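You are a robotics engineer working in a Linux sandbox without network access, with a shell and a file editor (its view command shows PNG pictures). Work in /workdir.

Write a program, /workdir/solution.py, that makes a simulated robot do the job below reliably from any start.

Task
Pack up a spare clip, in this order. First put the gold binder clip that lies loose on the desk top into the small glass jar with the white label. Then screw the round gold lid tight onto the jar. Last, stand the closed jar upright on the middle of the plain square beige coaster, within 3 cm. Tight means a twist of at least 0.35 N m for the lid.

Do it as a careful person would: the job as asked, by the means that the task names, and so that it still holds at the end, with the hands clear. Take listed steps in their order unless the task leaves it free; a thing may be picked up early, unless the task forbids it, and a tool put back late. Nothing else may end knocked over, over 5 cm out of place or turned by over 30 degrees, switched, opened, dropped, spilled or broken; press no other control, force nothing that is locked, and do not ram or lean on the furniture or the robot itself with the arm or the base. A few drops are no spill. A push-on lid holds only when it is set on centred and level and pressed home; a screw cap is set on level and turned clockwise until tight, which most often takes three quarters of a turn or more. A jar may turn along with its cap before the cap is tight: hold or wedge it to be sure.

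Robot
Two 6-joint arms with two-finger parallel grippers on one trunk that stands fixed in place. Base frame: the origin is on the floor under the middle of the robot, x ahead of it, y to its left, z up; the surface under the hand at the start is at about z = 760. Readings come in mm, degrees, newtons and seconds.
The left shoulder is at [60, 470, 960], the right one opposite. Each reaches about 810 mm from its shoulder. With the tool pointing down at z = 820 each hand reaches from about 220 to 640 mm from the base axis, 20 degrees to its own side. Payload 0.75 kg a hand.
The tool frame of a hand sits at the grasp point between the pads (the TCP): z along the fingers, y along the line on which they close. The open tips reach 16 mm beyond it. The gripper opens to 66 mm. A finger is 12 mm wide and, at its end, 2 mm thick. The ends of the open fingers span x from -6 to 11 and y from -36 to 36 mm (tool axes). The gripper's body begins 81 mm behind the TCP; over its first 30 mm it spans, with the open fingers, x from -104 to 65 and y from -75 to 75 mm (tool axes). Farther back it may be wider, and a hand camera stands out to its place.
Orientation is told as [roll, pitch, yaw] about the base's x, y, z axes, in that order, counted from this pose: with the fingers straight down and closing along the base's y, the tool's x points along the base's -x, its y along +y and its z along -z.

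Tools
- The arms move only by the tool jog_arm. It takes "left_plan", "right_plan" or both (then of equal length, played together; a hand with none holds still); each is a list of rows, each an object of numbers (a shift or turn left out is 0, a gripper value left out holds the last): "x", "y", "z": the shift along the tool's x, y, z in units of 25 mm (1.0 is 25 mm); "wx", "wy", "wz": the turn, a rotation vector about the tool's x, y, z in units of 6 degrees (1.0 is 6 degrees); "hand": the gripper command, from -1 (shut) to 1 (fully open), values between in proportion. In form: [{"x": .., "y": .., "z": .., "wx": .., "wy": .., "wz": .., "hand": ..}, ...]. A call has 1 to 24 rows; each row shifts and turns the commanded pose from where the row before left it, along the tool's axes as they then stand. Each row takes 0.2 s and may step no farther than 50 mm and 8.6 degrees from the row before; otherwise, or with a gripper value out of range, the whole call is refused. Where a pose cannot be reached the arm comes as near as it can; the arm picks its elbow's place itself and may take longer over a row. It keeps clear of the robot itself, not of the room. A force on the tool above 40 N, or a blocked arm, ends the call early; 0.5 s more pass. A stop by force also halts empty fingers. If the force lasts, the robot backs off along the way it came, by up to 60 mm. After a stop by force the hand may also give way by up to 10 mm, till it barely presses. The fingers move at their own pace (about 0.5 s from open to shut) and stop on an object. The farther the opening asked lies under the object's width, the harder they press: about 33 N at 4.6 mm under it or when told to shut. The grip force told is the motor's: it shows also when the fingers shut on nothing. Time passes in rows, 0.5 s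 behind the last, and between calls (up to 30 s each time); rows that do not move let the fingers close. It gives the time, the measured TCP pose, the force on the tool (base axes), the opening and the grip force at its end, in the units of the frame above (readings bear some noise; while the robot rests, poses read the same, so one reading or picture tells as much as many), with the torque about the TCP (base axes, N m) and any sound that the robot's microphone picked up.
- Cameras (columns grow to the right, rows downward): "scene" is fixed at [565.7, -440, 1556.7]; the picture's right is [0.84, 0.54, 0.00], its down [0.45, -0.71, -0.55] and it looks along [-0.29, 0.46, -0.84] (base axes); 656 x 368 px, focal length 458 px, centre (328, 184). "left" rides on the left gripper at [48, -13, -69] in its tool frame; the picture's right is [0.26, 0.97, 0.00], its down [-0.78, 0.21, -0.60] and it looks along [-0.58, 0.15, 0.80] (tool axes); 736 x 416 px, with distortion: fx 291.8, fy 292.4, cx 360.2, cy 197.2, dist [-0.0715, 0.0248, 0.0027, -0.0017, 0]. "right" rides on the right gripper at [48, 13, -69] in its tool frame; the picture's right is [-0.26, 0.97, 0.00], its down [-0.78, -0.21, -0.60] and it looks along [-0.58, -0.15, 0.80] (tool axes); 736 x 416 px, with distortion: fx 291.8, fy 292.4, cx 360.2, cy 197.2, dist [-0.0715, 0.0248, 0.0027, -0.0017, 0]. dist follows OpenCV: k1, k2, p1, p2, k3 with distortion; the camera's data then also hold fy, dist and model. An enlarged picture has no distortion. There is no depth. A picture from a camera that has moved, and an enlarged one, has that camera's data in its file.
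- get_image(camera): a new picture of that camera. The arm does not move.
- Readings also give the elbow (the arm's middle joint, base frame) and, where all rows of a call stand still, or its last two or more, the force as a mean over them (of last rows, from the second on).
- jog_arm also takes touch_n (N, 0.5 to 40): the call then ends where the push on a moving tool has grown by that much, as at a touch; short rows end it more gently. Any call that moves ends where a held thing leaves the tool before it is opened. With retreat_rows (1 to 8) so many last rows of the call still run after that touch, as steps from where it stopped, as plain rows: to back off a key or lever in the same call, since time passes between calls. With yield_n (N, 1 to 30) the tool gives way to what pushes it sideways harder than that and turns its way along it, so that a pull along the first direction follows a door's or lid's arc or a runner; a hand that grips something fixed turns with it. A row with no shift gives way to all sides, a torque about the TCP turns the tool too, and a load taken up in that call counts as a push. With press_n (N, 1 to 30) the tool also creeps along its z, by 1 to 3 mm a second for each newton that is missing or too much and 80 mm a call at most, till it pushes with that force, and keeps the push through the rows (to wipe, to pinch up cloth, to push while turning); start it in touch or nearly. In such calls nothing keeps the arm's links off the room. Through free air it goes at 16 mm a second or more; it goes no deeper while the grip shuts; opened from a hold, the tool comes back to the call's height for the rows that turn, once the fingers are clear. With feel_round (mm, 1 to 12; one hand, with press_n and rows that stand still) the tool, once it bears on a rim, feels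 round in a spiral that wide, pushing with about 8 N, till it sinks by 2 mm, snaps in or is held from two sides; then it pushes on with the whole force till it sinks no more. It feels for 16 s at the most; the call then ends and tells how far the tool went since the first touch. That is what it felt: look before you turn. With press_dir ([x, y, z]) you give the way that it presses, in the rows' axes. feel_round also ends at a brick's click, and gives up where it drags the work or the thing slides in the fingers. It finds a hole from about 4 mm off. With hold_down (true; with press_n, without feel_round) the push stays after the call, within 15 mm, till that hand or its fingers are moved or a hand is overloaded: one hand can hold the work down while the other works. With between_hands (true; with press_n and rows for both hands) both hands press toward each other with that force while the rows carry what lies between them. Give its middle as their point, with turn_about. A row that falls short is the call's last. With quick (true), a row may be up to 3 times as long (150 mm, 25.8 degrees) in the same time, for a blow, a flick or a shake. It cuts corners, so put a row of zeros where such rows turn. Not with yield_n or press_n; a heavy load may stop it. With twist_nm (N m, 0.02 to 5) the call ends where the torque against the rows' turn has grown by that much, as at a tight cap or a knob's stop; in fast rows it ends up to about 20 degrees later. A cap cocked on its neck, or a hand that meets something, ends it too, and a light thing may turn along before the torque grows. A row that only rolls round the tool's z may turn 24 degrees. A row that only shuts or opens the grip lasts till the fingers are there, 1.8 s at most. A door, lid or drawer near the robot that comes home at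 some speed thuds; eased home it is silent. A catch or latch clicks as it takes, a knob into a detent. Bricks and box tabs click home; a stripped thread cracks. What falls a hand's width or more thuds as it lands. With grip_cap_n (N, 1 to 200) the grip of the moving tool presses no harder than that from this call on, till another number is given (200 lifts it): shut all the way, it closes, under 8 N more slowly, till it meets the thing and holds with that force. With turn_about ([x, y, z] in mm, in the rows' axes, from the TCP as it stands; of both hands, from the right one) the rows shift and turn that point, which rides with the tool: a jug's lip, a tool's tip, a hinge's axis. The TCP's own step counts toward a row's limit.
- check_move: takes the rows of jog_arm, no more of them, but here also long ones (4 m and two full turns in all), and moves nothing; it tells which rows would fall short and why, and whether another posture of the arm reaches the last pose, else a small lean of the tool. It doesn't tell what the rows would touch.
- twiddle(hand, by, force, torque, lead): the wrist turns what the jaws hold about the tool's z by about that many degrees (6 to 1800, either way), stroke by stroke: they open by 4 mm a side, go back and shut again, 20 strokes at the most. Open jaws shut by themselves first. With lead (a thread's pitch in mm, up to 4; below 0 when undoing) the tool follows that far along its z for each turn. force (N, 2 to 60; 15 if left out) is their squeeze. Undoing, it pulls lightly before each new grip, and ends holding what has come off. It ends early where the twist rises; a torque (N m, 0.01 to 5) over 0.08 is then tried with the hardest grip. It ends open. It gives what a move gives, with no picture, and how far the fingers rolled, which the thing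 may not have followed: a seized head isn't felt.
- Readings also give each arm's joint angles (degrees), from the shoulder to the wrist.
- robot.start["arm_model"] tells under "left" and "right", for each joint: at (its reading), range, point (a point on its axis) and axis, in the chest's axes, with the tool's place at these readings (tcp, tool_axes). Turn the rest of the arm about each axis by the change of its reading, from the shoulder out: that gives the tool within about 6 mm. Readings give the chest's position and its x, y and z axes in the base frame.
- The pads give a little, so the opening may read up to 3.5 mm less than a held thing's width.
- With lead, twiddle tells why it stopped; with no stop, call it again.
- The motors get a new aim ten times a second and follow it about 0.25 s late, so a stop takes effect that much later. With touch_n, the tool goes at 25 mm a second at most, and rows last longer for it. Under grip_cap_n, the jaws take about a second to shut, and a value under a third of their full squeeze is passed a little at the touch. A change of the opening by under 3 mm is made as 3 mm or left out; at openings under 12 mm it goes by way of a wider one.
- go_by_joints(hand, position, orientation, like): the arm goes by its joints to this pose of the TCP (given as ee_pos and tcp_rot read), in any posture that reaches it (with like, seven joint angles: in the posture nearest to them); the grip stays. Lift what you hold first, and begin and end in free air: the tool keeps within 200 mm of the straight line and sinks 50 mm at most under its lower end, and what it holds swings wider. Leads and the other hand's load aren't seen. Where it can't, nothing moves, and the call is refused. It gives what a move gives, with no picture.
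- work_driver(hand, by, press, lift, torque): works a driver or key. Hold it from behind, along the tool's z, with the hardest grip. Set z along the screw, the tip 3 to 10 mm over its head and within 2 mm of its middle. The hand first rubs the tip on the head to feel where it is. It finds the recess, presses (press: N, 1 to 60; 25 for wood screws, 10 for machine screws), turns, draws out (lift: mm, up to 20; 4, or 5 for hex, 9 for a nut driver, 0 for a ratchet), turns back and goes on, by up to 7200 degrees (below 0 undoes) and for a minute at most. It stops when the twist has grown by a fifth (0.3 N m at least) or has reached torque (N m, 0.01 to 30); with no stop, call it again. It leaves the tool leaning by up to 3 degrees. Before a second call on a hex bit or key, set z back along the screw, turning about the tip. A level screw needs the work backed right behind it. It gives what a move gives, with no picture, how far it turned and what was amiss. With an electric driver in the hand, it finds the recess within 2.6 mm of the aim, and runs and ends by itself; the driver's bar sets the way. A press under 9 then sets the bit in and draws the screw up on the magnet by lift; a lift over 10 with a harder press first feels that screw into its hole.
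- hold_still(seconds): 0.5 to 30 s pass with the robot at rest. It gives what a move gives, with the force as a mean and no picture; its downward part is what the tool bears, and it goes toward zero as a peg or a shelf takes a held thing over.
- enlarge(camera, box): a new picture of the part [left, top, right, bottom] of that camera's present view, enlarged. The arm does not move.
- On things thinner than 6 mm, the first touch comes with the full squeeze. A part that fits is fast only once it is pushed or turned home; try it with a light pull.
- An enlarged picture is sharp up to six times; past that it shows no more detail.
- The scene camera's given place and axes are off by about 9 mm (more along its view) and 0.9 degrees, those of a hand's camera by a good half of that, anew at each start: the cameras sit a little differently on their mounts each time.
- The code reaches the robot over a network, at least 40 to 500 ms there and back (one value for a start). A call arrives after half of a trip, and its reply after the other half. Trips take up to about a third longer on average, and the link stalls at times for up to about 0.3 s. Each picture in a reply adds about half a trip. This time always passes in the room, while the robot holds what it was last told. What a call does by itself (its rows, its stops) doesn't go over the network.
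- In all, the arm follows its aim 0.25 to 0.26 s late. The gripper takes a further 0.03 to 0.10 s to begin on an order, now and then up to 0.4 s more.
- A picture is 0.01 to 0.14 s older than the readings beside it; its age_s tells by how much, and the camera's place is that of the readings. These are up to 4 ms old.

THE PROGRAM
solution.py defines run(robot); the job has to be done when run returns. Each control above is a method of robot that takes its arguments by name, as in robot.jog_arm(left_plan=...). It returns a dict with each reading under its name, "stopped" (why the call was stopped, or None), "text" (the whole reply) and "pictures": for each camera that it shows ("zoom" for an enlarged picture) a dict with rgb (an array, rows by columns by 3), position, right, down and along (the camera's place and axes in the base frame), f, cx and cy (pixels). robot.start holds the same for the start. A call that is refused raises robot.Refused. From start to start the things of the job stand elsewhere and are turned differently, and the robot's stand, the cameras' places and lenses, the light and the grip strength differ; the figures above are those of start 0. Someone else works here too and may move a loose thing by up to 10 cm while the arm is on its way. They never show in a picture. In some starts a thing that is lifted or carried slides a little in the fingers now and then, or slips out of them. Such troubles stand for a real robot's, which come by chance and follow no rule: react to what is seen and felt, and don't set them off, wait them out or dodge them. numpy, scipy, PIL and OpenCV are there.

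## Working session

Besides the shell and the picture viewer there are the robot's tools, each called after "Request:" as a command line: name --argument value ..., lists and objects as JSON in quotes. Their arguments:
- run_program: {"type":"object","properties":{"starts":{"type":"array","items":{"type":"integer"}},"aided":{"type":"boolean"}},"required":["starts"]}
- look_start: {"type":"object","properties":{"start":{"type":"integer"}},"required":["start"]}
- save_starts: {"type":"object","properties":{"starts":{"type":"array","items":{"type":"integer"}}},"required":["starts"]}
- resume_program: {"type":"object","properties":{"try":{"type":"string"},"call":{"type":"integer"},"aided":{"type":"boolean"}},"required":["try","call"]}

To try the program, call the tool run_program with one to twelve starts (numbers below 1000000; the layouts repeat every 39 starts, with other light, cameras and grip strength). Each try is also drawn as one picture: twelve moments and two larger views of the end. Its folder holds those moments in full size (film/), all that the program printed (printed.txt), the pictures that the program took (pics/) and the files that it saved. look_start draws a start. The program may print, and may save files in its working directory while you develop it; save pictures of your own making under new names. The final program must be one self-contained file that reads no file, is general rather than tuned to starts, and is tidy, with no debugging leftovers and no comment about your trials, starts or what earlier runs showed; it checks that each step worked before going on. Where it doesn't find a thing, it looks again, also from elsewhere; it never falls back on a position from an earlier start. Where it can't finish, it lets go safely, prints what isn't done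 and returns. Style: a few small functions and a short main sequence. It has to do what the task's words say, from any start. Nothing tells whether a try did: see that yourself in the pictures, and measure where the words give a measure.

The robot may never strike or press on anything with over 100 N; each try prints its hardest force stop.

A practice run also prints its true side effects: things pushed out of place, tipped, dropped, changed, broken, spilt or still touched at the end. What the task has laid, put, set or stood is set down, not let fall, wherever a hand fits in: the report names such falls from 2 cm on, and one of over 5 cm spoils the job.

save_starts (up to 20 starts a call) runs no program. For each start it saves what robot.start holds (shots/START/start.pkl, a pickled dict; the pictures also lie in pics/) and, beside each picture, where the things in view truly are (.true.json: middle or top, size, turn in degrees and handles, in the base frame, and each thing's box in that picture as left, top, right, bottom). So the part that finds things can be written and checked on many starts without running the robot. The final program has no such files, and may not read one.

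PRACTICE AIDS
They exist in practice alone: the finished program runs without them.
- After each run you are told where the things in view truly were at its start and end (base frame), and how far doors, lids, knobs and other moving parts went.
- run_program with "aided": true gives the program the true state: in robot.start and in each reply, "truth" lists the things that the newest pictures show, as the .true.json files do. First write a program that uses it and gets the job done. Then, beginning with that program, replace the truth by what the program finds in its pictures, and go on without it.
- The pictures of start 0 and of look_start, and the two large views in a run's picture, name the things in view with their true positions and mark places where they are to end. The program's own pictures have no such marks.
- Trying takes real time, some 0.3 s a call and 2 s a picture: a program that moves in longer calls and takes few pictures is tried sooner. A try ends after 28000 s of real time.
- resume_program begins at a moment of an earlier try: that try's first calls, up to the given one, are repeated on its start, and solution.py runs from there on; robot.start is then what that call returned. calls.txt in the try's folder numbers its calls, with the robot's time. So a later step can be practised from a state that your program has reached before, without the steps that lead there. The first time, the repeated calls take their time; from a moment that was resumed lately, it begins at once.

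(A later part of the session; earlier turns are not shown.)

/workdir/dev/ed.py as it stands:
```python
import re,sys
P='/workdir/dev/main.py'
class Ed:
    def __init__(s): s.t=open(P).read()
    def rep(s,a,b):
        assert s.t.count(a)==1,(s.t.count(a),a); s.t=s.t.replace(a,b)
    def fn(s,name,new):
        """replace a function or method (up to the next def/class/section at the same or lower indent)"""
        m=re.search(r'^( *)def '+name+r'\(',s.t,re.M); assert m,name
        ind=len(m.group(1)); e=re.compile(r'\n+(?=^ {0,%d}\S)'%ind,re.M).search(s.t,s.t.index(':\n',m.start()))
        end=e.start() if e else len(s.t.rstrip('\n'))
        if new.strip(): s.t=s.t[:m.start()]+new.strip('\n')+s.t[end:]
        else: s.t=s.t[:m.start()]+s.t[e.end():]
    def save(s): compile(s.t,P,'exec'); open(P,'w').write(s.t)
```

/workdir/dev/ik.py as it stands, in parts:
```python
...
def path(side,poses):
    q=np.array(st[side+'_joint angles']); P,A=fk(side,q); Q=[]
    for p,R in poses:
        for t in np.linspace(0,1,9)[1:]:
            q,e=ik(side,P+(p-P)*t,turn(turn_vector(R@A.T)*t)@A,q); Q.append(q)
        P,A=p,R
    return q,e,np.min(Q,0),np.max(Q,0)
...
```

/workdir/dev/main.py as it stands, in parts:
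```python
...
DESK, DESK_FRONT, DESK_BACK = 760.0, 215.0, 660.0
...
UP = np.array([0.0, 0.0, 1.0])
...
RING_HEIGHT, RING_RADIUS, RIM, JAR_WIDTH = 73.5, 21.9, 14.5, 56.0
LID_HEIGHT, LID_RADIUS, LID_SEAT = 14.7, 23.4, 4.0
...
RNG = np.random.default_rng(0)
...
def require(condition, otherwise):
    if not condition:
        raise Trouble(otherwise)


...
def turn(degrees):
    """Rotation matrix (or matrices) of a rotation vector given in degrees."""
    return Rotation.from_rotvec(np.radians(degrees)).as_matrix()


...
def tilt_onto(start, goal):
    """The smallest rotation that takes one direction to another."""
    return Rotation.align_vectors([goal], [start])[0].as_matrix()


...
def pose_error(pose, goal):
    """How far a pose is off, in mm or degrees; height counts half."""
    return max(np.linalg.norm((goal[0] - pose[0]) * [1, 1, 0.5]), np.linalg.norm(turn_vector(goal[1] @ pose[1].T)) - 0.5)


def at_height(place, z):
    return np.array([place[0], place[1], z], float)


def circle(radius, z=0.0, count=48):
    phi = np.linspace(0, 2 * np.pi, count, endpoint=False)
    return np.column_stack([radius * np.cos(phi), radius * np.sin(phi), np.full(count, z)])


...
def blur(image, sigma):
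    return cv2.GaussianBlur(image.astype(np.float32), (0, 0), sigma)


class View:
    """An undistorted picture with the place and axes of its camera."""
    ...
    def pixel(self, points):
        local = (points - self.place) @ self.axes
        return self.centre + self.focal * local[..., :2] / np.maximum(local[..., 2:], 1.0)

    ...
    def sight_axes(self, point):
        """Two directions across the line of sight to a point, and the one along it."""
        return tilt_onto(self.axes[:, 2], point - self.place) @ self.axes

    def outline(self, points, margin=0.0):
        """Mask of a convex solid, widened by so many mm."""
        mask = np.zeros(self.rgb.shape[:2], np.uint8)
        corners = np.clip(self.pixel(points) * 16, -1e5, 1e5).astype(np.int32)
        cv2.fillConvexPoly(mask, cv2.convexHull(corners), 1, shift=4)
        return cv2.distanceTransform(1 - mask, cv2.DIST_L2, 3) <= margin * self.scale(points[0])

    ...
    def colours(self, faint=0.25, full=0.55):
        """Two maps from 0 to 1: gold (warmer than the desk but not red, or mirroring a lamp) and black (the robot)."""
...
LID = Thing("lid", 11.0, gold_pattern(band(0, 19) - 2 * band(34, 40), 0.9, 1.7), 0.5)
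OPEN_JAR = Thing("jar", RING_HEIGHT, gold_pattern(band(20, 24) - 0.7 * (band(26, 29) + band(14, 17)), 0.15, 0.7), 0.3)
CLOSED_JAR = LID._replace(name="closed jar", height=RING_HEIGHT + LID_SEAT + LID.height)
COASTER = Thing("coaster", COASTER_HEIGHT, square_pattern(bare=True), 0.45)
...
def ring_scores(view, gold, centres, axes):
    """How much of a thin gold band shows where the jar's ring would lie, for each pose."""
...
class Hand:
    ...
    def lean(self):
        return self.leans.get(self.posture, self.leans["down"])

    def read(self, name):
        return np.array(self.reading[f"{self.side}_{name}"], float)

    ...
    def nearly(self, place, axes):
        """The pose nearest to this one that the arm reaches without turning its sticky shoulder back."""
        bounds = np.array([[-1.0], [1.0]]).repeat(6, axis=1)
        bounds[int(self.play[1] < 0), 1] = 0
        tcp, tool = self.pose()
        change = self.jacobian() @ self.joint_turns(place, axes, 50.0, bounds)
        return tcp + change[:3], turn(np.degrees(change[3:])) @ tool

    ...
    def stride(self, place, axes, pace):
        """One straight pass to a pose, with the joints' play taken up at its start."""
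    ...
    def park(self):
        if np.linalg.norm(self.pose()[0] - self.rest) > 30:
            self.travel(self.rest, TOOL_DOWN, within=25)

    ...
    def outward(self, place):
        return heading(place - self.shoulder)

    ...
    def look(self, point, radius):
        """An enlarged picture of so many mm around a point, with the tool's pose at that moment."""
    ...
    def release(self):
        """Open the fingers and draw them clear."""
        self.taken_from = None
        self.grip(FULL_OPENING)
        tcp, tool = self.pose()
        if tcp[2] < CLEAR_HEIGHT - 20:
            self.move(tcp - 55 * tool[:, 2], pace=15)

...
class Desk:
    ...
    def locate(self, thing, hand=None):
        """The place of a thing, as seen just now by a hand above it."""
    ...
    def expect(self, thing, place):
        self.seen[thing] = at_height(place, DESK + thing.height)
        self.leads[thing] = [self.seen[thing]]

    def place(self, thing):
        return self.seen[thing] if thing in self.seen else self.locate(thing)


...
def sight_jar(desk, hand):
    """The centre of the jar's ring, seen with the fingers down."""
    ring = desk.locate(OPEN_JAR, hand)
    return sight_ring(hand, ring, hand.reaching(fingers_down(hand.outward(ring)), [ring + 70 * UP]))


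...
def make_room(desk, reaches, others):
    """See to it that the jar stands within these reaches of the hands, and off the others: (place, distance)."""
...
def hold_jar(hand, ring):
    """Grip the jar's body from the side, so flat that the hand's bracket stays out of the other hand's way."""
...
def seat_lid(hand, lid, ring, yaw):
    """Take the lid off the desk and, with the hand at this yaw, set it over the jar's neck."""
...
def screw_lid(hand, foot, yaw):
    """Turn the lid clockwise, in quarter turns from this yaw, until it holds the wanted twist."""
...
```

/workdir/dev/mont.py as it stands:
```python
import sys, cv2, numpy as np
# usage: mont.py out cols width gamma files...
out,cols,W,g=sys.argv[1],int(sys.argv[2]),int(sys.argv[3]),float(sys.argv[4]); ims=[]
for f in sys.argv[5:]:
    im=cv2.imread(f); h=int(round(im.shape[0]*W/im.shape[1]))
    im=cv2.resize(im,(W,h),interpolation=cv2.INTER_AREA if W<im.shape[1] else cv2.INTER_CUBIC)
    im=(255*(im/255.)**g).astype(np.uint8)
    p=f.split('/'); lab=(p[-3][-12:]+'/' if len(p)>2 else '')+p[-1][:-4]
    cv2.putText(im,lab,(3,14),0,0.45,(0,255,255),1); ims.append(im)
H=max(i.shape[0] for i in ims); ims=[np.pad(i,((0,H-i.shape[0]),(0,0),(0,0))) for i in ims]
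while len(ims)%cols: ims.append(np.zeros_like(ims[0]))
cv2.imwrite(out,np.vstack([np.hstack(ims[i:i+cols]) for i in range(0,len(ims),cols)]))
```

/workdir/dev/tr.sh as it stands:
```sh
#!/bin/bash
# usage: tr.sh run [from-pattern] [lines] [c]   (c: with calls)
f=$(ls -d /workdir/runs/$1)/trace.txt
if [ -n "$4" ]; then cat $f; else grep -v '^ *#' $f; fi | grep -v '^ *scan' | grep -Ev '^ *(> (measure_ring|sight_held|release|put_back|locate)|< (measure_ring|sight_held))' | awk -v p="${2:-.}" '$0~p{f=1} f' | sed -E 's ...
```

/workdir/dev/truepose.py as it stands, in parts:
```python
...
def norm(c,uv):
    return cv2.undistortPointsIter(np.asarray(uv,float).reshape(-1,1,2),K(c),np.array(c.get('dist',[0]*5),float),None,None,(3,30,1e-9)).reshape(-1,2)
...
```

```bash
cd /workdir && dev/tr.sh '020*t23' put_clip 42 | cut -c1-150; echo ======; dev/tr.sh '020*t0' hold_jar 24 c | cut -c1-170; grep -n -B12 'TROUBLE.*stopped' runs/020*t0/trace.txt | head -16 | sed -E 's/([^ ]) +/\1 /g' | cut -c1-170
```

```text
> put_clip_in_jar 
 > sight_clip 
   > survey 240
   leads clip ([343.9 89.4 768. ] [318.8 117.1 768. ] [344.9 90.8 768. ] [345.4 90.1 768. ])
   leads lid ([450.8 145.1 771. ])
   leads jar ([393.9 17.4 833.5] [373.8 35.1 833.5] [397.9 13.8 833.5])
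   leads closed jar ([385.8 57.1 848.5])
   leads coaster ([391.9 -191.5 764. ] [415.9 -224.7 764. ] [418.2 -232.4 764. ] [562.8 120.1 764. ])
  < locate [347.9 95.4 768. ]
  fit_solid v30 -> ([343.1 96.5 757.1] R[0. 0. -60.3] 0.83)
  fit_solid v30 -> ([342.4 97.6 761.1] R[0. 0. 119.6] 0.86)
  fit_solid v30 -> ([342.4 97.6 761.1] R[0. 0. 119.6] 0.86)
  fit_solid v30 -> ([342.4 97.6 761. ] R[0. 0. 119.6] 0.86)
  fit_solid v30 -> ([343.1 96.5 757.1] R[0. -0. -60.3] 0.83)
  fit_solid v30 -> ([343.1 96.5 757.1] R[0. 0. -60.3] 0.83)
  fit_clip v30 -> ([342.4 97.6 761.1] R[0. 0. 119.6] 0.86)
 < sight_clip ([342.4 97.6 761.1] R[0. 0. 119.6])
 < locate [478.8 128.1 771. ]
 < locate [398.6 -191.8 764. ]
 > make_room {L:660} (([330.5 118.4 826.8] 110) ([478.8 128.1 771. ] 70) ([398.6 -191.8 764. ] 95))
  < locate [393.9 22.4 833.5]
 > sight_jar L
  < locate [393.9 22.4 833.5]
  > sight_ring L [393.9 22.4 833.5] R[-0.5 -0.9 -53.3]
    fit_ring v42 -> ([390.4 24.2 834. ] n[-1.7 1. ] 0.90)
   lean R[1. 1.7 0. ]
   TRUE clip jar [321, 28, 804] -59 0
    TRUE clip jar [305, 27, 804] -59 0
    fit_ring v44 -> ([374.6 27.6 837.3] n[-3.3 0.8] 0.00)
    !!! TROUBLE measure_ring the jar is not where it was
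> clear_hands <class '__main__.Refused'>
> put_clip_in_jar 
 > sight_clip 
  < locate [340.9 100.4 768. ]
  fit_solid v55 -> ([338.5 98.4 757.1] R[0. 0. -60.5] 0.89)
  fit_solid v55 -> ([337.7 99.6 761.5] R[0. 0. 119.4] 0.91)
  fit_solid v55 -> ([337.7 99.6 761.5] R[0. 0. 119.4] 0.91)
  fit_solid v55 -> ([337.7 99.5 761.4] R[0. 0. 119.4] 0.91)
  fit_solid v55 -> ([338.5 98.4 757. ] R[0. 0. -60.5] 0.89)
  fit_solid v55 -> ([338.5 98.4 757. ] R[0. 0. -60.5] 0.89)
  fit_clip v55 -> ([337.7 99.5 761.4] R[0. 0. 119.4] 0.91)
 < sight_clip ([337.7 99.5 761.4] R[0. 0. 119.4])
======
 > hold_jar R [351. 65. 833.5]
  #251 423.30 r 0 {hand:right} [344.3 -100.2 954.8] [1.5 3.9 52.2] [-11.8 -15.9 -3.2] [0.19, -0.04, 0.0] w 65.6 0.1
  #252 426.50 r 0 {hand:right} [344.1 -95.6 943.1] [8.2 -71.7 54. ] [9.3 9.2 -7.7] [-0.33, 0.12, 0.0] w 65.6 0.1
  #253 428.30 r 6 [304.4 -26.3 946. ] [6.9 -73.9 54.4] [-4.7 -10.8 4.7] [0.02, 0.0, 0.04] w 65.6 0.1
  #254 430.00 r 5 [303.5 -22.6 890.5] [6.8 -73.5 54.8] [-5. -8. 7.6] [-0.33, 0.19, -0.06] w 65.6 0.1
  #255 431.90 r 6 [304.6 -16.2 837.5] [6.8 -74.2 55.2] [-3.3 -8.9 9.2] [-0.36, 0.16, -0.05] w 65.6 0.0
   fit_ring v256 -> ([411.2 117.1 826.5] n[-3.7 -3.8] 0.79)
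  lean R[-2.2 0.5 0. ]
  #257 435.60 r 10 [381.4 69.4 800.6] [4.8 -78.9 56.9] [-8.3 -11.4 7.7] [0.28, -0.12, -0.07] w 65.6 0.3
  TRUE binder clip [351, 59, 779] 70 90
  TRUE clip jar [353, 59, 804] -177 0
  #258 436.90 r 3 [383.8 68.3 800.8] [4.7 -79.5 56.7] [-3.5 -3.4 8.2] [-0.33, 0.24, 0.0] w 65.6 0.1
  TRUE binder clip [353, 58, 779] 70 90
  TRUE clip jar [355, 58, 804] -177 0
   fit_ring v259 -> ([405.6 92.2 815.1] n[0.4 5.2] 0.04)
   !!! TROUBLE measure_ring the jar is not where it was
> clear_hands <class '__main__.Refused'>
   #260 438.30 l 1 {hand:1.00} [259.7 340.8 985.4] [0.1 -3.4 0. ] [5.2 -2.9 -0.5] [0.1, 0.01, -0.05] w 65.9 0.1
   TRUE binder clip [354, 58, 779] 70 90
  #261 439.20 l 1 {hand:1.00} [259.6 340.9 985.5] [0.1 -3.4 0. ] [4.4 -3.6 -0.2] [0.1, -0.01, -0.01] w 65.9 0.1
   #262 440.10 r 1 {hand:1.00} [383.9 68.3 800.7] [4.8 -79.5 56.7] [-3.4 -3.2 7.8] [-0.69, 0.43, -0.05] w 65.6 0.2
   #263 441.90 r 6 [359.5 20.3 806.8] [3.4 -79.2 58. ] [6.4 11.1 -14.2] [-0.32, 0.21, -0.07] w 65.6 0.6
   TRUE binder clip [349, 41, 779] 112 90
   TRUE clip jar [350, 41, 804] -134 0
617- fit_ring v286 -> ([395.1 84.2 813.2] n[-3.7 0. ] 0.75)
618- < measure_ring [393.3 84.3 807.9]
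619- lean R[-2.2 4.2 0.1]
620- #287 488.10 r 9 [364.9 39. 804.6] [-14.3 -81.4 74.5] [ -9.1 -13.1 14.3] [-0.49, 0.44, -0.06] w 65.6 0.1
621- #288 489.40 r 3 [365.4 38.9 804.6] [-14.5 -81.4 74.4] [-4.1 -5.6 16.1] [-1.2, 0.92, -0.01] w 65.6 0.0
622- #289 490.60 r 3 [365.5 38.8 805.3] [-16.3 -81.8 76.1] [-7.6 -8.5 20. ] [-1.63, 1.36, -0.01] w 65.6 0.0
623- #290 491.90 r 3 [365.6 38.7 805.4] [-16.8 -81.8 76.6] [-6.1 -5. 25. ] [-2.23, 1.8, -0.14] w 65.6 0.2
624- #291 493.20 r 3 [365.6 38.8 805.5] [-17.1 -81.8 77. ] [-7.7 -2.3 28.4] [-2.15, 1.74, -0.46] w 65.6 0.1
625- #292 494.40 r 3 [365.9 38.6 805.3] [-16.7 -81.7 76.4] [-5.7 -2.7 29.1] [-2.09, 1.84, -0.11] w 65.6 0.1
626- #293 495.70 r 3 [365.7 38.9 805.3] [-17. -81.6 77. ] [-5. 4.3 32.1] [-1.91, 1.76, -0.62] w 65.6 0.0
627- #294 496.90 r 3 [365.8 38.9 805.2] [-17.1 -81.5 77.1] [-4.7 5. 35.7] [-2.02, 1.92, -0.54] w 65.6 0.0
628- #295 498.40 r 3 [365.5 38.9 804.8] [-14.7 -81.6 74.4] [-2.2 -2.4 2.2] [-0.81, 0.6, 0.0] w 65.6 0.0 stops so far: 1, the hardest at 42 N stopped in row 3 (right): the
629: !!! TROUBLE hold_jar the right arm was stopped: stopped in row 3 (right hand): the force on the tool passed its limit at 42 N (the readings are from after the stop);
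--
676- > measure_ring R [357. 48. 833.5] 32 0.25
677- fit_ring v322 -> ([396. 99.9 809.2] n[-1.1 -0.1] 0.74)
```

```bash
cd /workdir && grep -n 'TROUBLE\|fit_ring\|TRUE clip jar\|> [a-z_]*jar\|> sight_ring\|locate \[' runs/020*t23/trace.txt | sed -n 12,50p | sed -E 's/([^ ]) +/\1 /g' | cut -c1-130; echo; grep -n 'TROUBLE' -B1 runs/020*t0/trace.txt | head -18| sed -E 's/([^ ]) +/\1 /g' | cut -c1-130; python3 dev/mont.py view/a.png 3 520 0.8 runs/020*t0/v/{256,286,322}.png runs/015*/v/{115,118,120}.png
```

```text
104: TRUE clip jar [305, 27, 804] -59 0
105: fit_ring v44 -> ([374.6 27.6 837.3] n[-3.3 0.8] 0.00)
106: !!! TROUBLE measure_ring the jar is not where it was
120:> put_clip_in_jar 
125: < locate [340.9 100.4 768. ]
139: < locate [475.8 136.1 771. ]
144: < locate [ 399.1 -192.7 764. ]
150: < locate [304.9 22.4 833.5]
151: > carry_jar L [365. -5. 760.]
155: < locate [303.9 18.4 833.5]
156: > sight_ring L [303.9 18.4 833.5] R[ -0.5 -0.9 -59.4]
159: fit_ring v67 -> ([302.1 19.7 833.5] n[0. 0.9] 0.88)
165: fit_ring v70 -> ([302. 20.6 832.9] n[-0.3 0.1] 0.88)
176: TRUE clip jar [305, 28, 804] -59 0
178: TRUE clip jar [305, 28, 826] -59 0
180: TRUE clip jar [368, -1, 830] -59 1
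182: TRUE clip jar [368, 1, 804] -59 1
184: TRUE clip jar [369, 2, 811] -59 1
186: TRUE clip jar [371, 0, 804] -59 0
189: TRUE clip jar [370, 0, 804] -59 0
191: > sight_jar L
196: < locate [368. -4. 833.5]
197: > sight_ring L [368. -4. 833.5] R[ -1.5 -2.7 -57. ]
200: fit_ring v88 -> ([367.4 -5.1 833. ] n[-0. -0.] 0.90)
206: fit_ring v91 -> ([367.3 -6. 833.2] n[-0.5 0.1] 0.86)
211: > sight_ring L [366.9 -5.9 833.1] R[-97.3 10.4 139. ] tipped
218: fit_ring v97 -> ([354.5 -6.4 834.5] n[-4.6 9.9] 0.69)
223: fit_ring v99 -> ([348.1 3.2 831.6] n[ 8. -12.] 0.90)
224: !!! TROUBLE measure_ring the jar is not where it was
239:> put_clip_in_jar 
244: < locate [338.9 103.4 768. ]
258: < locate [472.8 142.1 771. ]
263: < locate [ 400. -192.3 764. ]
268: < locate [361. 3. 833.5]
269: > sight_jar L
274: < locate [366. -3. 833.5]
275: > sight_ring L [366. -3. 833.5] R[ -1.5 -2.7 -57.1]
278: fit_ring v123 -> ([366.4 -5.1 833.2] n[ 0.7 -0.4] 0.88)
285: fit_ring v127 -> ([367.5 -6.1 833.4] n[-0.8 0.4] 0.85)

106- fit_ring v46 -> ([437.8 -15.6 840.2] n[ 14.8 -21.9] 0.10)
107: !!! TROUBLE measure_ring the jar is not where it was
--
177- fit_ring v77 -> ([419.9 -80.2 843.2] n[-4.3 17.9] 0.84)
178: !!! TROUBLE measure_ring the jar is not where it was
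--
251- fit_ring v111 -> ([420.1 -80.6 843.6] n[-3.8 15.3] 0.84)
252: !!! TROUBLE measure_ring the jar is not where it was
--
323- fit_ring v143 -> ([419.8 -80.4 843.6] n[-8. 15.4] 0.86)
324: !!! TROUBLE measure_ring the jar is not where it was
--
562- fit_ring v259 -> ([405.6 92.2 815.1] n[0.4 5.2] 0.04)
563: !!! TROUBLE measure_ring the jar is not where it was
--
628- #295 498.40 r 3 [365.5 38.9 804.8] [-14.7 -81.6 74.4] [-2.2 -2.4 2.2] [-0.81, 0.6, 0.0] w 65.6 0.0 stops so far: 1, the harde
629: !!! TROUBLE hold_jar the right arm was stopped: stopped in row 3 (right hand): the force on the tool passed its limit at 42 N
--
```

View /workdir/view/a.png

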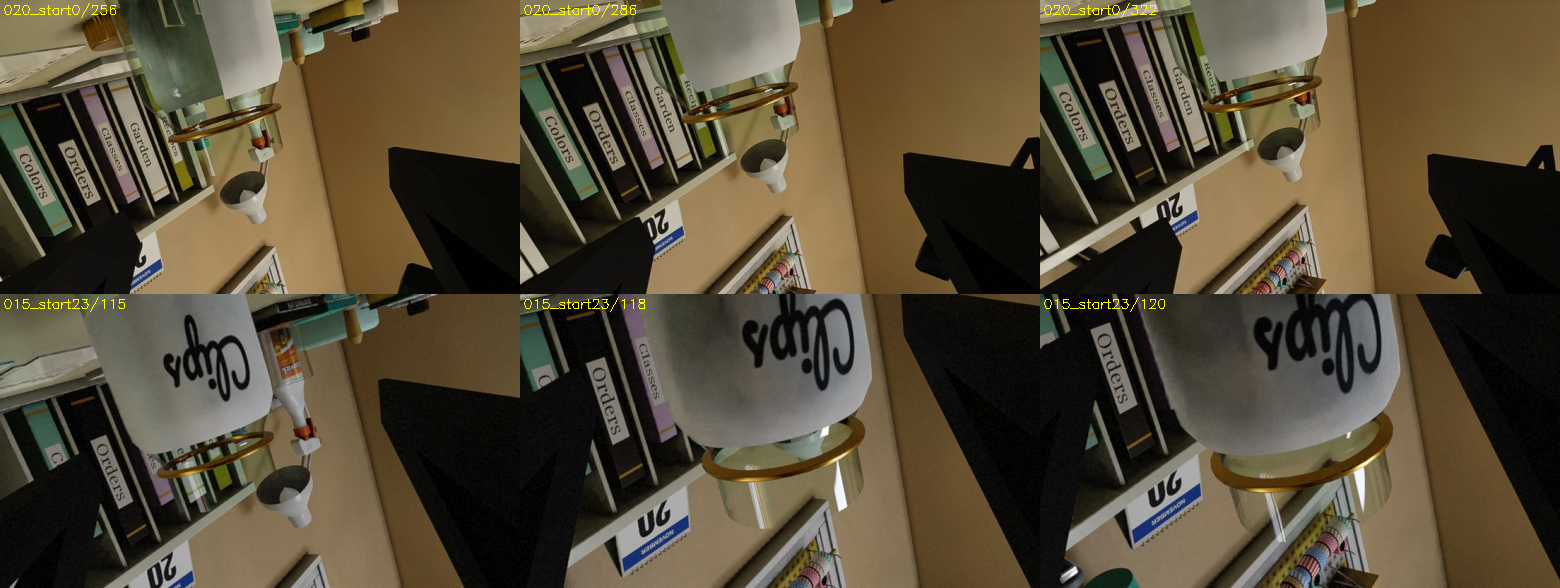

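```bash
cd /workdir && cat > dev/lv.py <<'E'
import sys; sys.path.insert(0,'/workdir/dev')
import pickle, glob
from main import *
np.set_printoptions(suppress=True,linewidth=200,precision=1)
def lv(run,n):
    d=glob.glob(f'/workdir/runs/{run}')[0]; v=View.__new__(View); v.__dict__.update(pickle.load(open(f'{d}/v/{n:03d}.pkl','rb'))); v.rgb=cv2.imread(f'{d}/v/{n:03d}.png')[...,::-1].copy(); return v
def draw(v,*pts,gamma=0.7,img=None):
    im=(255*(v.rgb[...,::-1]/255.)**gamma).astype(np.uint8).copy() if img is None else cv2.cvtColor((img*255).astype(np.uint8),cv2.COLOR_GRAY2BGR)
    for P,c in zip(pts,[(255,0,0),(0,0,255),(0,255,0)]):
        for p in v.pixel(P): cv2.circle(im,tuple(int(x) for x in np.clip(p,-1e4,1e4)),2,c,-1)
    return im
def sheet(ims,cols,w=400,out='/workdir/view/a.png'):
    ims=[cv2.resize(i,(w,int(w*416/736)),interpolation=cv2.INTER_AREA) for i in ims]
    while len(ims)%cols: ims.append(ims[0]*0)
    cv2.imwrite(out,np.vstack([np.hstack(ims[i:i+cols]) for i in range(0,len(ims),cols)]))
def ringpts(c,a): return c+circle(RING_RADIUS)@tilt_onto(UP,a).T
E
cat > /tmp/e.py <<'E'
import sys; sys.path.insert(0,'/workdir/dev')
from ed import Ed
e=Ed()
e.fn('climb','''
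def climb(score, spread, rounds, count):
    """The offsets with the best score, within three times their spread, by a random search that narrows in."""
    spread = np.array(spread, float)
    mean, scatter = 0 * spread, np.diag(spread ** 2)
    for _ in range(rounds):
        tries = RNG.multivariate_normal(mean, scatter, count).clip(-3 * spread, 3 * spread)
        best = tries[np.argsort(-score(tries))[:count // 6]]
        scatter = 0.3 * scatter + 0.7 * (best - mean).T @ (best - mean) / len(best)
        mean = best.mean(axis=0)
    return mean
''')
e.fn('fit_ring','''
def fit_ring(view, guess, across, along, tilt, hidden=None):
    """Centre, axis and score of the jar's ring.

    It may be off the guess by so many mm across and along the line of sight, and lean by about the tilt.
    """
    gold = view.colours(full=1.0)[0]
    if hidden is not None:
        gold[view.outline(hidden, 1)] = 0
    sight, scale = view.sight_axes(guess), view.scale(guess)
    steps = np.arange(-across, across + 0.1, 1.2)
    grid = guess + np.stack(np.meshgrid(steps, steps, np.linspace(-along, along, 5)), -1).reshape(-1, 3) @ sight.T
    centre = grid[np.argmax(ring_scores(view, blur(gold, 0.6 * scale), grid, np.eye(3)))]
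    sharp = blur(gold, 0.35 * scale)

    def pose(offsets):
        return centre + offsets[:, :3] @ sight.T, turn(offsets[:, 3:])

    found = climb(lambda tries: ring_scores(view, sharp, *pose(tries)), [1, 1, along / 4, tilt, tilt, 0], 24, 300)
    centres, axes = pose(found[None])
    return centres[0], axes[0][:, 2], ring_scores(view, gold, centres, axes)[0]
''')
e.fn('measure_ring','''
def measure_ring(hand, guess, across, along, least):
    """The centre of the jar's ring, seen from where the hand is. The ring is level, so it tells the tool's lean."""
    view = hand.look(guess, RING_RADIUS + 8 + across)
    centre, axis, score = fit_ring(view, guess, across, along, tilt=3)
    righting = tilt_onto(axis, UP)
    require(score > least and (righting @ hand.lean)[2, 2] > 0.98, "the jar is not where it was")
    hand.leans[hand.posture] = righting @ hand.lean
    return view.tcp + righting @ (centre - view.tcp)
''')
e.rep('''* (0.4 if posture == "down" else -0.4))''','''* 0.4)''')
e.rep("measure_ring(hand, ring, 24, 0.5)","measure_ring(hand, ring, 26, 14, 0.5)")
e.rep("measure_ring(hand, ring, 8, 0.5)","measure_ring(hand, ring, 8, 6, 0.5)")
e.rep("fit_ring(view, ring, 6, 0, hidden","fit_ring(view, ring, 6, 0, 0, hidden")
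e.rep("fit_ring(view, ring, 20, 3)","fit_ring(view, ring, 20, 10, 2)")
e.rep('''    for back, down, reach in ((95, -5, 32), (56, 10, 12), (38, 14, 7)):''','''    for back, down, across, along in ((85, -2, 32, 0), (56, 10, 10, 10), (38, 14, 6, 4)):''')
e.rep("measure_ring(hand, ring, reach, 0.25)","measure_ring(hand, ring, across, along, 0.25)")
e.fn('move','''
    def move(self, place, axes=None, within=15.0, pace=25.0):
        """Go straight to a pose, and correct until the tool is within so many mm of it or makes no headway."""
        aim = goal = place, self.pose()[1] if axes is None else axes
        shortfalls = []
        for _ in range(10):
            self.stride(*aim, pace)
            error = pose_error(self.pose(), goal)
            if error < within:
                return
            shortfalls.append(aim[0] - self.pose()[0])
            if np.linalg.norm(np.sum(shortfalls[1:], axis=0)) > 15:
                break
            easy = self.nearly(*goal)
            aim = easy if pose_error(easy, goal) < 0.8 * within else goal
        require(error < within + 3, f"the {self.side} arm cannot reach {place.round()}")
''')
e.save()
E
python3 /tmp/e.py; cat > /tmp/t.py <<'E'
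from lv import *
ims=[]
for run,n,al in(('020*t0',256,0),('020*t0',286,0),('020*t0',322,0),('015*',115,0),('015*',118,10),('015*',120,4)):
    v=lv(run,n); g=v.args[0]; c,a,s=fit_ring(v,g,v.args[1]-RING_RADIUS-8+(8 if n==115 else 0),al,3); print(g,c,np.degrees(a[:2]),round(s,2))
    ims+=[draw(v,ringpts(c,a),img=v.colours(full=1.0)[0])]
sheet(ims,3,520)
E
cd dev && python3 /tmp/t.py 2>&1 | tail; cd ..; PYTHONPATH=dev python3 /tmp/t.py
```

```text
Traceback (most recent call last):
  File "/tmp/t.py", line 1, in <module>
    from lv import *
ModuleNotFoundError: No module named 'lv'Traceback (most recent call last):
  File "/tmp/t.py", line 1, in <module>
    from lv import *
  File "/workdir/dev/lv.py", line 3, in <module>
    from main import *
  File "/workdir/dev/main.py", line 7, in <module>
    import cv2
ModuleNotFoundError: No module named 'cv2'
```

View /workdir/view/a.png

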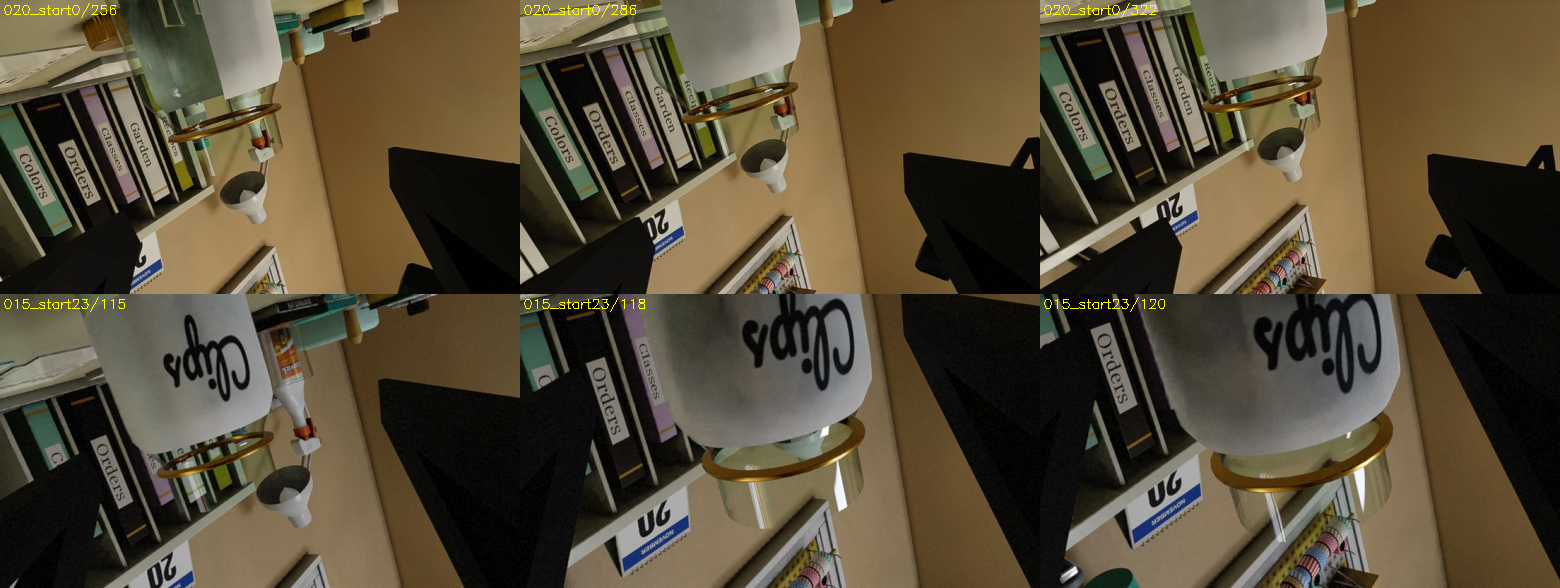

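```bash
cd /workdir && cp /tmp/t.py dev/t.py && python3 dev/t.py
```

```text
[351.   65.  833.5] [362.9  60.9 817.2] [-1.1  1.7] 0.37
[357.   48.  833.5] [367.3  45.7 811.5] [-0.2 -2.6] 0.45
[357.   48.  833.5] [357.6  52.8 808.1] [-0.9 -0.7] 0.55
[388.5  29.  832.9] [401.4  18.8 832.4] [-3.5  2.4] 0.58
[404.9  21.9 832.6] [402.5  20.5 831.9] [ 0.4 -0.6] 0.52
[402.3  20.7 831.7] [401.8  20.9 831.5] [-0.5 -0.2] 0.47
```

View /workdir/view/a.png

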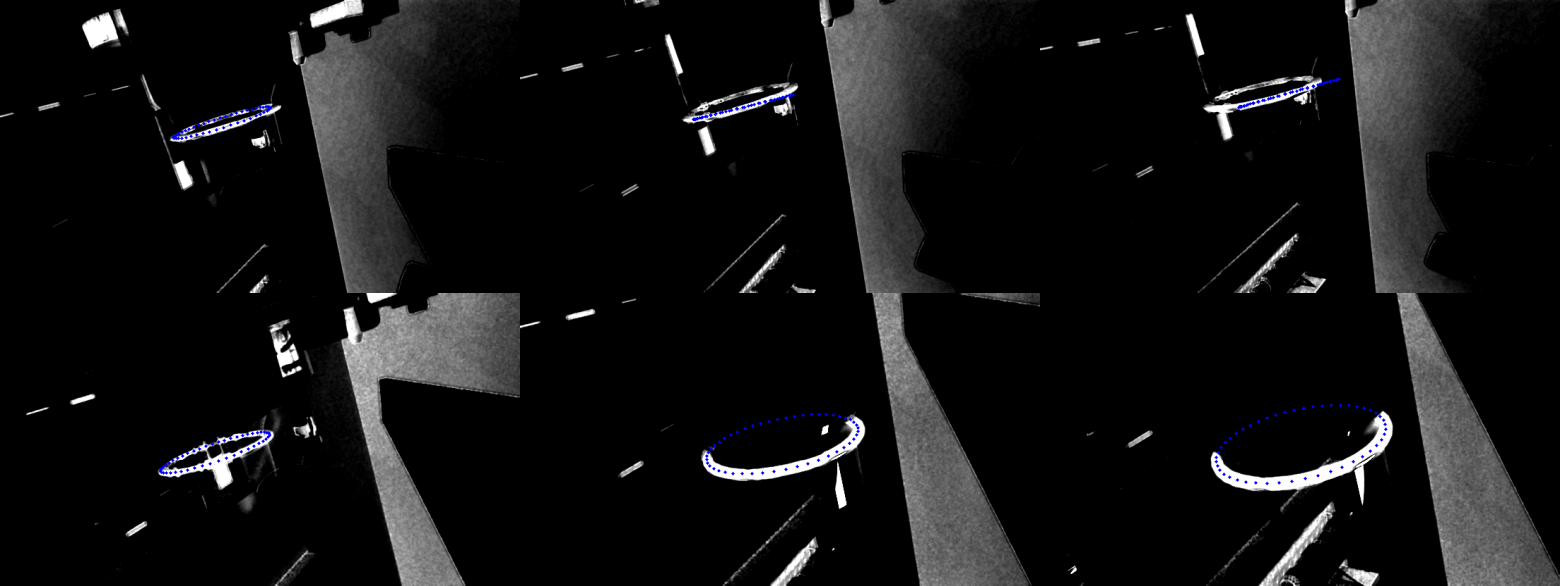

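```bash
cd /workdir && cat > /tmp/e.py <<'E'
import sys; sys.path.insert(0,'/workdir/dev')
from ed import Ed
e=Ed()
e.rep("def measure_ring(hand, guess, across, along, least):","def measure_ring(hand, guess, across, along, tilt, least):")
e.rep("fit_ring(view, guess, across, along, tilt=3)","fit_ring(view, guess, across, along, tilt)")
e.rep("measure_ring(hand, ring, 26, 14, 0.5)","measure_ring(hand, ring, 26, 14, 3, least=0.5)")
e.rep("measure_ring(hand, ring, 8, 6, 0.5)","measure_ring(hand, ring, 8, 6, 2, least=0.5)")
e.rep('''    for back, down, across, along in ((85, -2, 32, 0), (56, 10, 10, 10), (38, 14, 6, 4)):''','''    for back, down, slack in ((85, 0, (32, 0, 0.7)), (54, 10, (12, 10, 2)), (38, 14, (6, 4, 1.5))):''')
e.rep("measure_ring(hand, ring, across, along, 0.25)","measure_ring(hand, ring, *slack, least=0.2)")
e.fn('close_jar','''
def close_jar(desk):
    """The right hand holds the jar; the left works the lid, at yaws where the two hands do not meet."""
    left, right = desk.hands
    lidless = desk.jar is OPEN_JAR
    others = [(desk.place(COASTER), 95)] + ([(desk.place(LID), 105)] if lidless else [])
    make_room(desk, {left: 555, right: 660}, others)
    lid = desk.locate(LID, left) if lidless else None
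    ring = sight_jar(desk, right) if lidless else at_height(desk.locate(CLOSED_JAR, right), DESK + RING_HEIGHT)
    hold_jar(right, ring)
    foot, holder_yaw = ring + LID_SEAT * UP, right.outward(ring)
    if lidless:
        foot = seat_lid(left, lid, ring, holder_yaw - 135)
        desk.jar = CLOSED_JAR
    desk.expect(CLOSED_JAR, foot)
    screw_lid(left, foot, min(holder_yaw + 40, left.outward(ring) + 160))
    left.release()
    left.park()
    right.release()
''')
e.save()
E
python3 /tmp/e.py
cat > dev/sm.py <<'E'
"""short summary of runs: troubles, retries, key values"""
import sys,glob,re
for pat in sys.argv[1:]:
  for d in sorted(glob.glob(f'/workdir/runs/{pat}')):
    L=open(d+'/trace.txt').read().split('\n'); out=[]
    sq=lambda l: re.sub(r'\s+',' ',l).replace('[ ','[').strip()
    print('==',d.split('/')[-1],L[-2] if len(L)>1 else '')
    for i,l in enumerate(L):
        if 'TROUBLE' in l or 'Error' in l: print('  ',i+1,sq(l)[12:130],'<<',sq(L[i-1])[:120])
    T=[sq(l) for l in L]
    print('   twists',' '.join(t.split()[-1] for t in T if t.startswith('twist'))[:200],'| feel',[re.search(r'touch: (\[.*?\])',t).group(1) for t in T if 'first touch:' in t],'| carries',sum(t.startswith('> carry_jar') for t in T))
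E
```

```text
(no output)
```

Request:
run_program --starts '[23,0]' --aided true

```text
start 23: the program ran to its end; ended at 374 s after 239 calls; force stops 0; side effects: none; picture: runs/021_start23/film.png
truly, at the start (base frame, mm): binder clip middle [335.0, 112.0, 768.0], turned -149.0 degrees; bead jar top [390.0, 32.0, 764.0], turned -60.0 degrees; clip jar middle [390.0, 32.0, 804.0], turned -60.0 degrees; chipboard blank middle [408.0, -199.0, 762.0], turned 25.0 degrees; washi tape roll middle [550.0, -220.0, 767.0], turned -90.0 degrees; lid middle [470.0, 140.0, 767.0], turned -90.0 degrees; chipboard divider middle [615.0, -104.0, 761.0], turned -92.0 degrees; rubber stamp middle [540.0, 260.0, 792.0], turned -90.0 degrees; chipboard divider middle [615.0, 6.0, 761.0], turned -90.0 degrees; ink pad lid middle [540.0, 360.0, 776.0], turned -90.0 degrees; ink pad middle [540.0, 360.0, 768.0], turned -90.0 degrees; chipboard divider middle [615.0, 116.0, 761.0], turned -88.0 degrees; artificial succulent middle [695.0, -403.0, 827.0], turned -90.0 degrees
truly, at the end (base frame, mm): binder clip middle [407.0, -195.0, 783.0], turned 83.0 degrees; bead jar top [407.0, -195.0, 768.0], turned -60.0 degrees; clip jar middle [407.0, -195.0, 808.0], turned -60.0 degrees; chipboard blank middle [408.0, -199.0, 762.0], turned 25.0 degrees; lid middle [407.0, -195.0, 848.0], turned -27.0 degrees; ink pad lid middle [540.0, 360.0, 776.0], turned -90.0 degrees; ink pad middle [540.0, 360.0, 768.0], turned -90.0 degrees; rubber stamp middle [540.0, 260.0, 792.0], turned -90.0 degrees; ink pad lid middle [540.0, 470.0, 776.0], turned -90.0 degrees; washi tape roll middle [550.0, -220.0, 767.0], turned -90.0 degrees; paint brush middle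 [280.0, 700.0, 764.0], turned -90.0 degrees; sponge middle [495.0, 645.0, 776.0]
truly, parts that move: hutch drawer slides from 0 (shut) to 164 (open) mm: 0 at the start, 0 to 0 on the way, 0 at the end
Done.

start 0: the program ran to its end; ended at 316 s after 184 calls; force stops 0; side effects: none; picture: runs/021_start0/film.png
truly, at the start (base frame, mm): binder clip middle [350.0, 40.0, 768.0], turned 165.0 degrees; clip jar middle [447.0, -10.0, 804.0], turned -160.0 degrees; chipboard blank middle [439.0, -181.0, 762.0], turned -76.0 degrees; lid middle [470.0, 140.0, 767.0], turned -90.0 degrees; washi tape roll middle [550.0, -220.0, 767.0], turned -90.0 degrees; rubber stamp middle [540.0, 260.0, 792.0], turned -90.0 degrees; chipboard divider middle [615.0, -104.0, 761.0], turned -92.0 degrees; ink pad lid middle [540.0, 360.0, 776.0], turned -90.0 degrees; chipboard divider middle [615.0, 6.0, 761.0], turned -90.0 degrees; ink pad middle [540.0, 360.0, 768.0], turned -90.0 degrees; chipboard divider middle [615.0, 116.0, 761.0], turned -88.0 degrees
truly, at the end (base frame, mm): binder clip middle [350.0, 40.0, 768.0], turned 165.0 degrees; bead jar top [291.0, -45.0, 764.0], turned -156.0 degrees; clip jar middle [291.0, -45.0, 804.0], turned -156.0 degrees; chipboard blank middle [439.0, -181.0, 762.0], turned -76.0 degrees; ink pad lid middle [540.0, 360.0, 776.0], turned -90.0 degrees; rubber stamp middle [540.0, 260.0, 792.0], turned -90.0 degrees; ink pad middle [540.0, 360.0, 768.0], turned -90.0 degrees; lid middle [470.0, 140.0, 767.0], turned -90.0 degrees; ink pad lid middle [540.0, 470.0, 776.0], turned -90.0 degrees; washi tape roll middle [550.0, -220.0, 767.0], turned -90.0 degrees; ink pad middle [540.0, 470.0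, 768.0], turned -90.0 degrees; ink blending tool middle [540.0, 560.0, 795.0], turned -90.0 degrees; paint brush middle [280.0, 700.0, 764.0], turned -90.0 degrees; sponge middle [495.0, 645.0, 776.0]
truly, parts that move: hutch drawer slides from 0 (shut) to 164 (open) mm: 0 at the start, 0 to 0 on the way, 0 at the end
Retreating: the left arm cannot reach [338.  18. 916.]
Retreating: the jar is not where it was
Retreating: the jar is not where it was
Retreating: the jar is not where it was
Retreating: the jar is not where it was
Not done: put clip in jar, close jar, stand jar on coaster
```

```bash
cd /workdir && python3 dev/sm.py '021*'
```

```text
== 021_start0 real 667.07
   68 sight_clip the left arm cannot reach [338. 18. 916.] << #30 55.30 l 6 [336.5 108.8 927.7] [0.3 1.1 -39. ] [-7.2 29.9 -4.5] [-2.2, 0.21, 0.98] w 65.9 0.2
   127 measure_ring the jar is not where it was << fit_ring v56 -> ([471.9 6.3 833.7] n[-3.3 -9. ] 0.08)
   240 measure_ring the jar is not where it was << fit_ring v107 -> ([301.5 -23. 830.4] n[8.9 -8.9] 0.11)
   314 measure_ring the jar is not where it was << fit_ring v141 -> ([294.8 -24.1 845.6] n[7.4 -0.1] 0.11)
   386 measure_ring the jar is not where it was << fit_ring v173 -> ([290.9 -25.1 851.5] n[9. -1.4] 0.12)
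   twists  | feel [] | carries 1
== 021_start23 real 795.93
   twists 0.11 0.06 0.35 0.54 0.52 0.61 | feel ['[4.2, -1.9, -0.3]'] | carries 2
```

```bash
cd /workdir; c(){ sed -n "$2p" runs/$1/trace.txt | grep -v '^ *scan' | sed -E 's/([^ ]) +/\1 /g; s/\[ /[/g' | cut -c1-${3:-170}; }; c 021_start0 12,69; echo ...; c 021_start0 226,240
```

```text
 > calibrate R
  #8 7.80 r 1 {hand:1.00} [326.6 -136. 999.6] [-0.5 0.4 0.1] [-0.7 -0.1 -1. ] [0.01, -0.11, -0.05] w 65.9 0.0
  #9 9.90 r 7 [300.3 -200.1 921.9] [0. 0.2 0.1] [9.6 12.5 -0.9] [-0.32, 0.18, 0.02] w 65.9 0.1
  #11 11.80 r 5 [358.3 -171.1 919.3] [-0.2 0.2 0. ] [-7.2 -5.7 1.4] [-0.17, 0.29, -0.07] w 65.9 0.1
  #13 13.40 r 4 [331.3 -131.5 920.4] [0. -0.1 0.1] [-8.9 -12.7 -2.8] [0.28, -0.15, -0.02] w 65.9 0.1
 mount [3. -2. 5.]
> put_clip_in_jar 
 > sight_clip 
  > locate clip None
   > survey 240
    #15 16.80 l 12 [266.7 335.5 992.8] [-1.4 -1.4 0.1] [11.9 -8.5 2.5] [-0.11, -0.39, 0.01] w 65.9 0.0
    #16 20.00 r 13 [241.3 -165.1 1005.5] [-0.5 -0.5 58.8] [7.9 13.4 0.7] [0.28, -0.15, -0.06] w 65.9 0.0
    #19 23.80 r 13 [260.4 -340.4 982. ] [1.1 0.2 0.5] [10.4 8.2 2.1] [-0.16, 0.11, 0.06] w 65.9 0.0
    #20 27.70 l 16 [238.8 -5.2 994.7] [-0.6 1.3 -69. ] [-9.1 24.7 -10. ] [-0.3, -0.25, 0.02] w 65.9 0.1
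    #23 30.60 l 9 [242.6 148.5 1009.6] [-0.2 -0.6 -60.8] [8.6 -15.5 5.1] [0.24, 0.27, 0.02] w 65.9 0.1
   leads clip ([337.3 -0.1 768. ] [337.5 -0.1 768. ] [374. 52. 768.] [379.2 53.4 768. ])
   leads lid ([448.5 88.9 771. ] [491.4 179.5 771. ])
   leads jar ([472.2 13.4 833.5] [429.5 -47.1 833.5] [471. 13. 833.5])
   leads closed jar ([381.5 9.9 848.5])
   leads coaster ([471.9 -144.9 764. ] [428.6 -209.3 764. ] [470.6 -160.8 764. ])
   #26 47.20 l 14 [261.7 339.7 982.3] [-1.3 0.2 -0.1] [12.7 -7.2 3.3] [-0.01, -0.04, -0.03] w 65.9 0.0
   #27 50.90 r 15 [317.8 -40.7 953.8] [-0.2 0.8 59.1] [-8.8 -14.2 -2.6] [-0.13, 0.08, -0.06] w 65.9 0.1
  < locate [343.3 9.9 768. ]
  #29 54.30 l 16 [336. 109.4 928.2] [0.3 1. -38.9] [-7.5 32.6 -4.9] [-1.94, 0.29, 1.12] w 65.9 0.1
  #30 55.30 l 6 [336.5 108.8 927.7] [0.3 1.1 -39. ] [-7.2 29.9 -4.5] [-2.2, 0.21, 0.98] w 65.9 0.2
  !!! TROUBLE sight_clip the left arm cannot reach [338. 18. 916.]
> clear_hands <class '__main__.Refused'>
...
   > measure_ring L [297.4 -44.3 830.9] 8 6 2
    fit_ring v101 -> ([295.6 -44.6 830.8] n[0.1 -0.2] 0.84)
   < measure_ring [295.7 -44.8 830.9]
   lean R[-2.4 2.7 0.1]
  < sight_ring [295.7 -44.8 830.9]
 < sight_jar [295.7 -44.8 830.9]
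 > sight_ring L [295.7 -44.8 830.9] R[-93.2 16.8 133.1] tipped
  #102 173.80 l 4 [289.9 -24.5 907.9] [3.7 -1.5 -65.1] [-1.4 4.3 -9.2] [-0.31, -0.18, 0.02] w 65.9 0.1
  #103 175.00 l 0 {hand:left} [250.4 38.9 940.3] [3.6 3.4 -66.3] [9. -20.3 1.1] [0.15, -0.08, -0.05] w 65.9 0.0
  #104 180.60 l 24 [261.7 -20.4 947.9] [15.1 64.5 -168.4] [0.2 -20.7 -3.5] [0.08, -0.01, 0.4] w 65.9 0.2
  #105 182.20 l 5 [261.9 -33.9 953.3] [-14.5 69.8 145.8] [0.6 -19.8 -5.4] [0.01, -0.07, 0.42] w 65.9 0.1
  #106 183.70 l 4 [267.3 -37.5 914.3] [-9.9 71.5 150.1] [-0.5 -4.2 5.4] [0.04, -0.01, 0.21] w 65.9 0.1
  > measure_ring L [295.7 -44.8 830.9] 26 14 3
   fit_ring v107 -> ([301.5 -23. 830.4] n[8.9 -8.9] 0.11)
   !!! TROUBLE measure_ring the jar is not where it was
```

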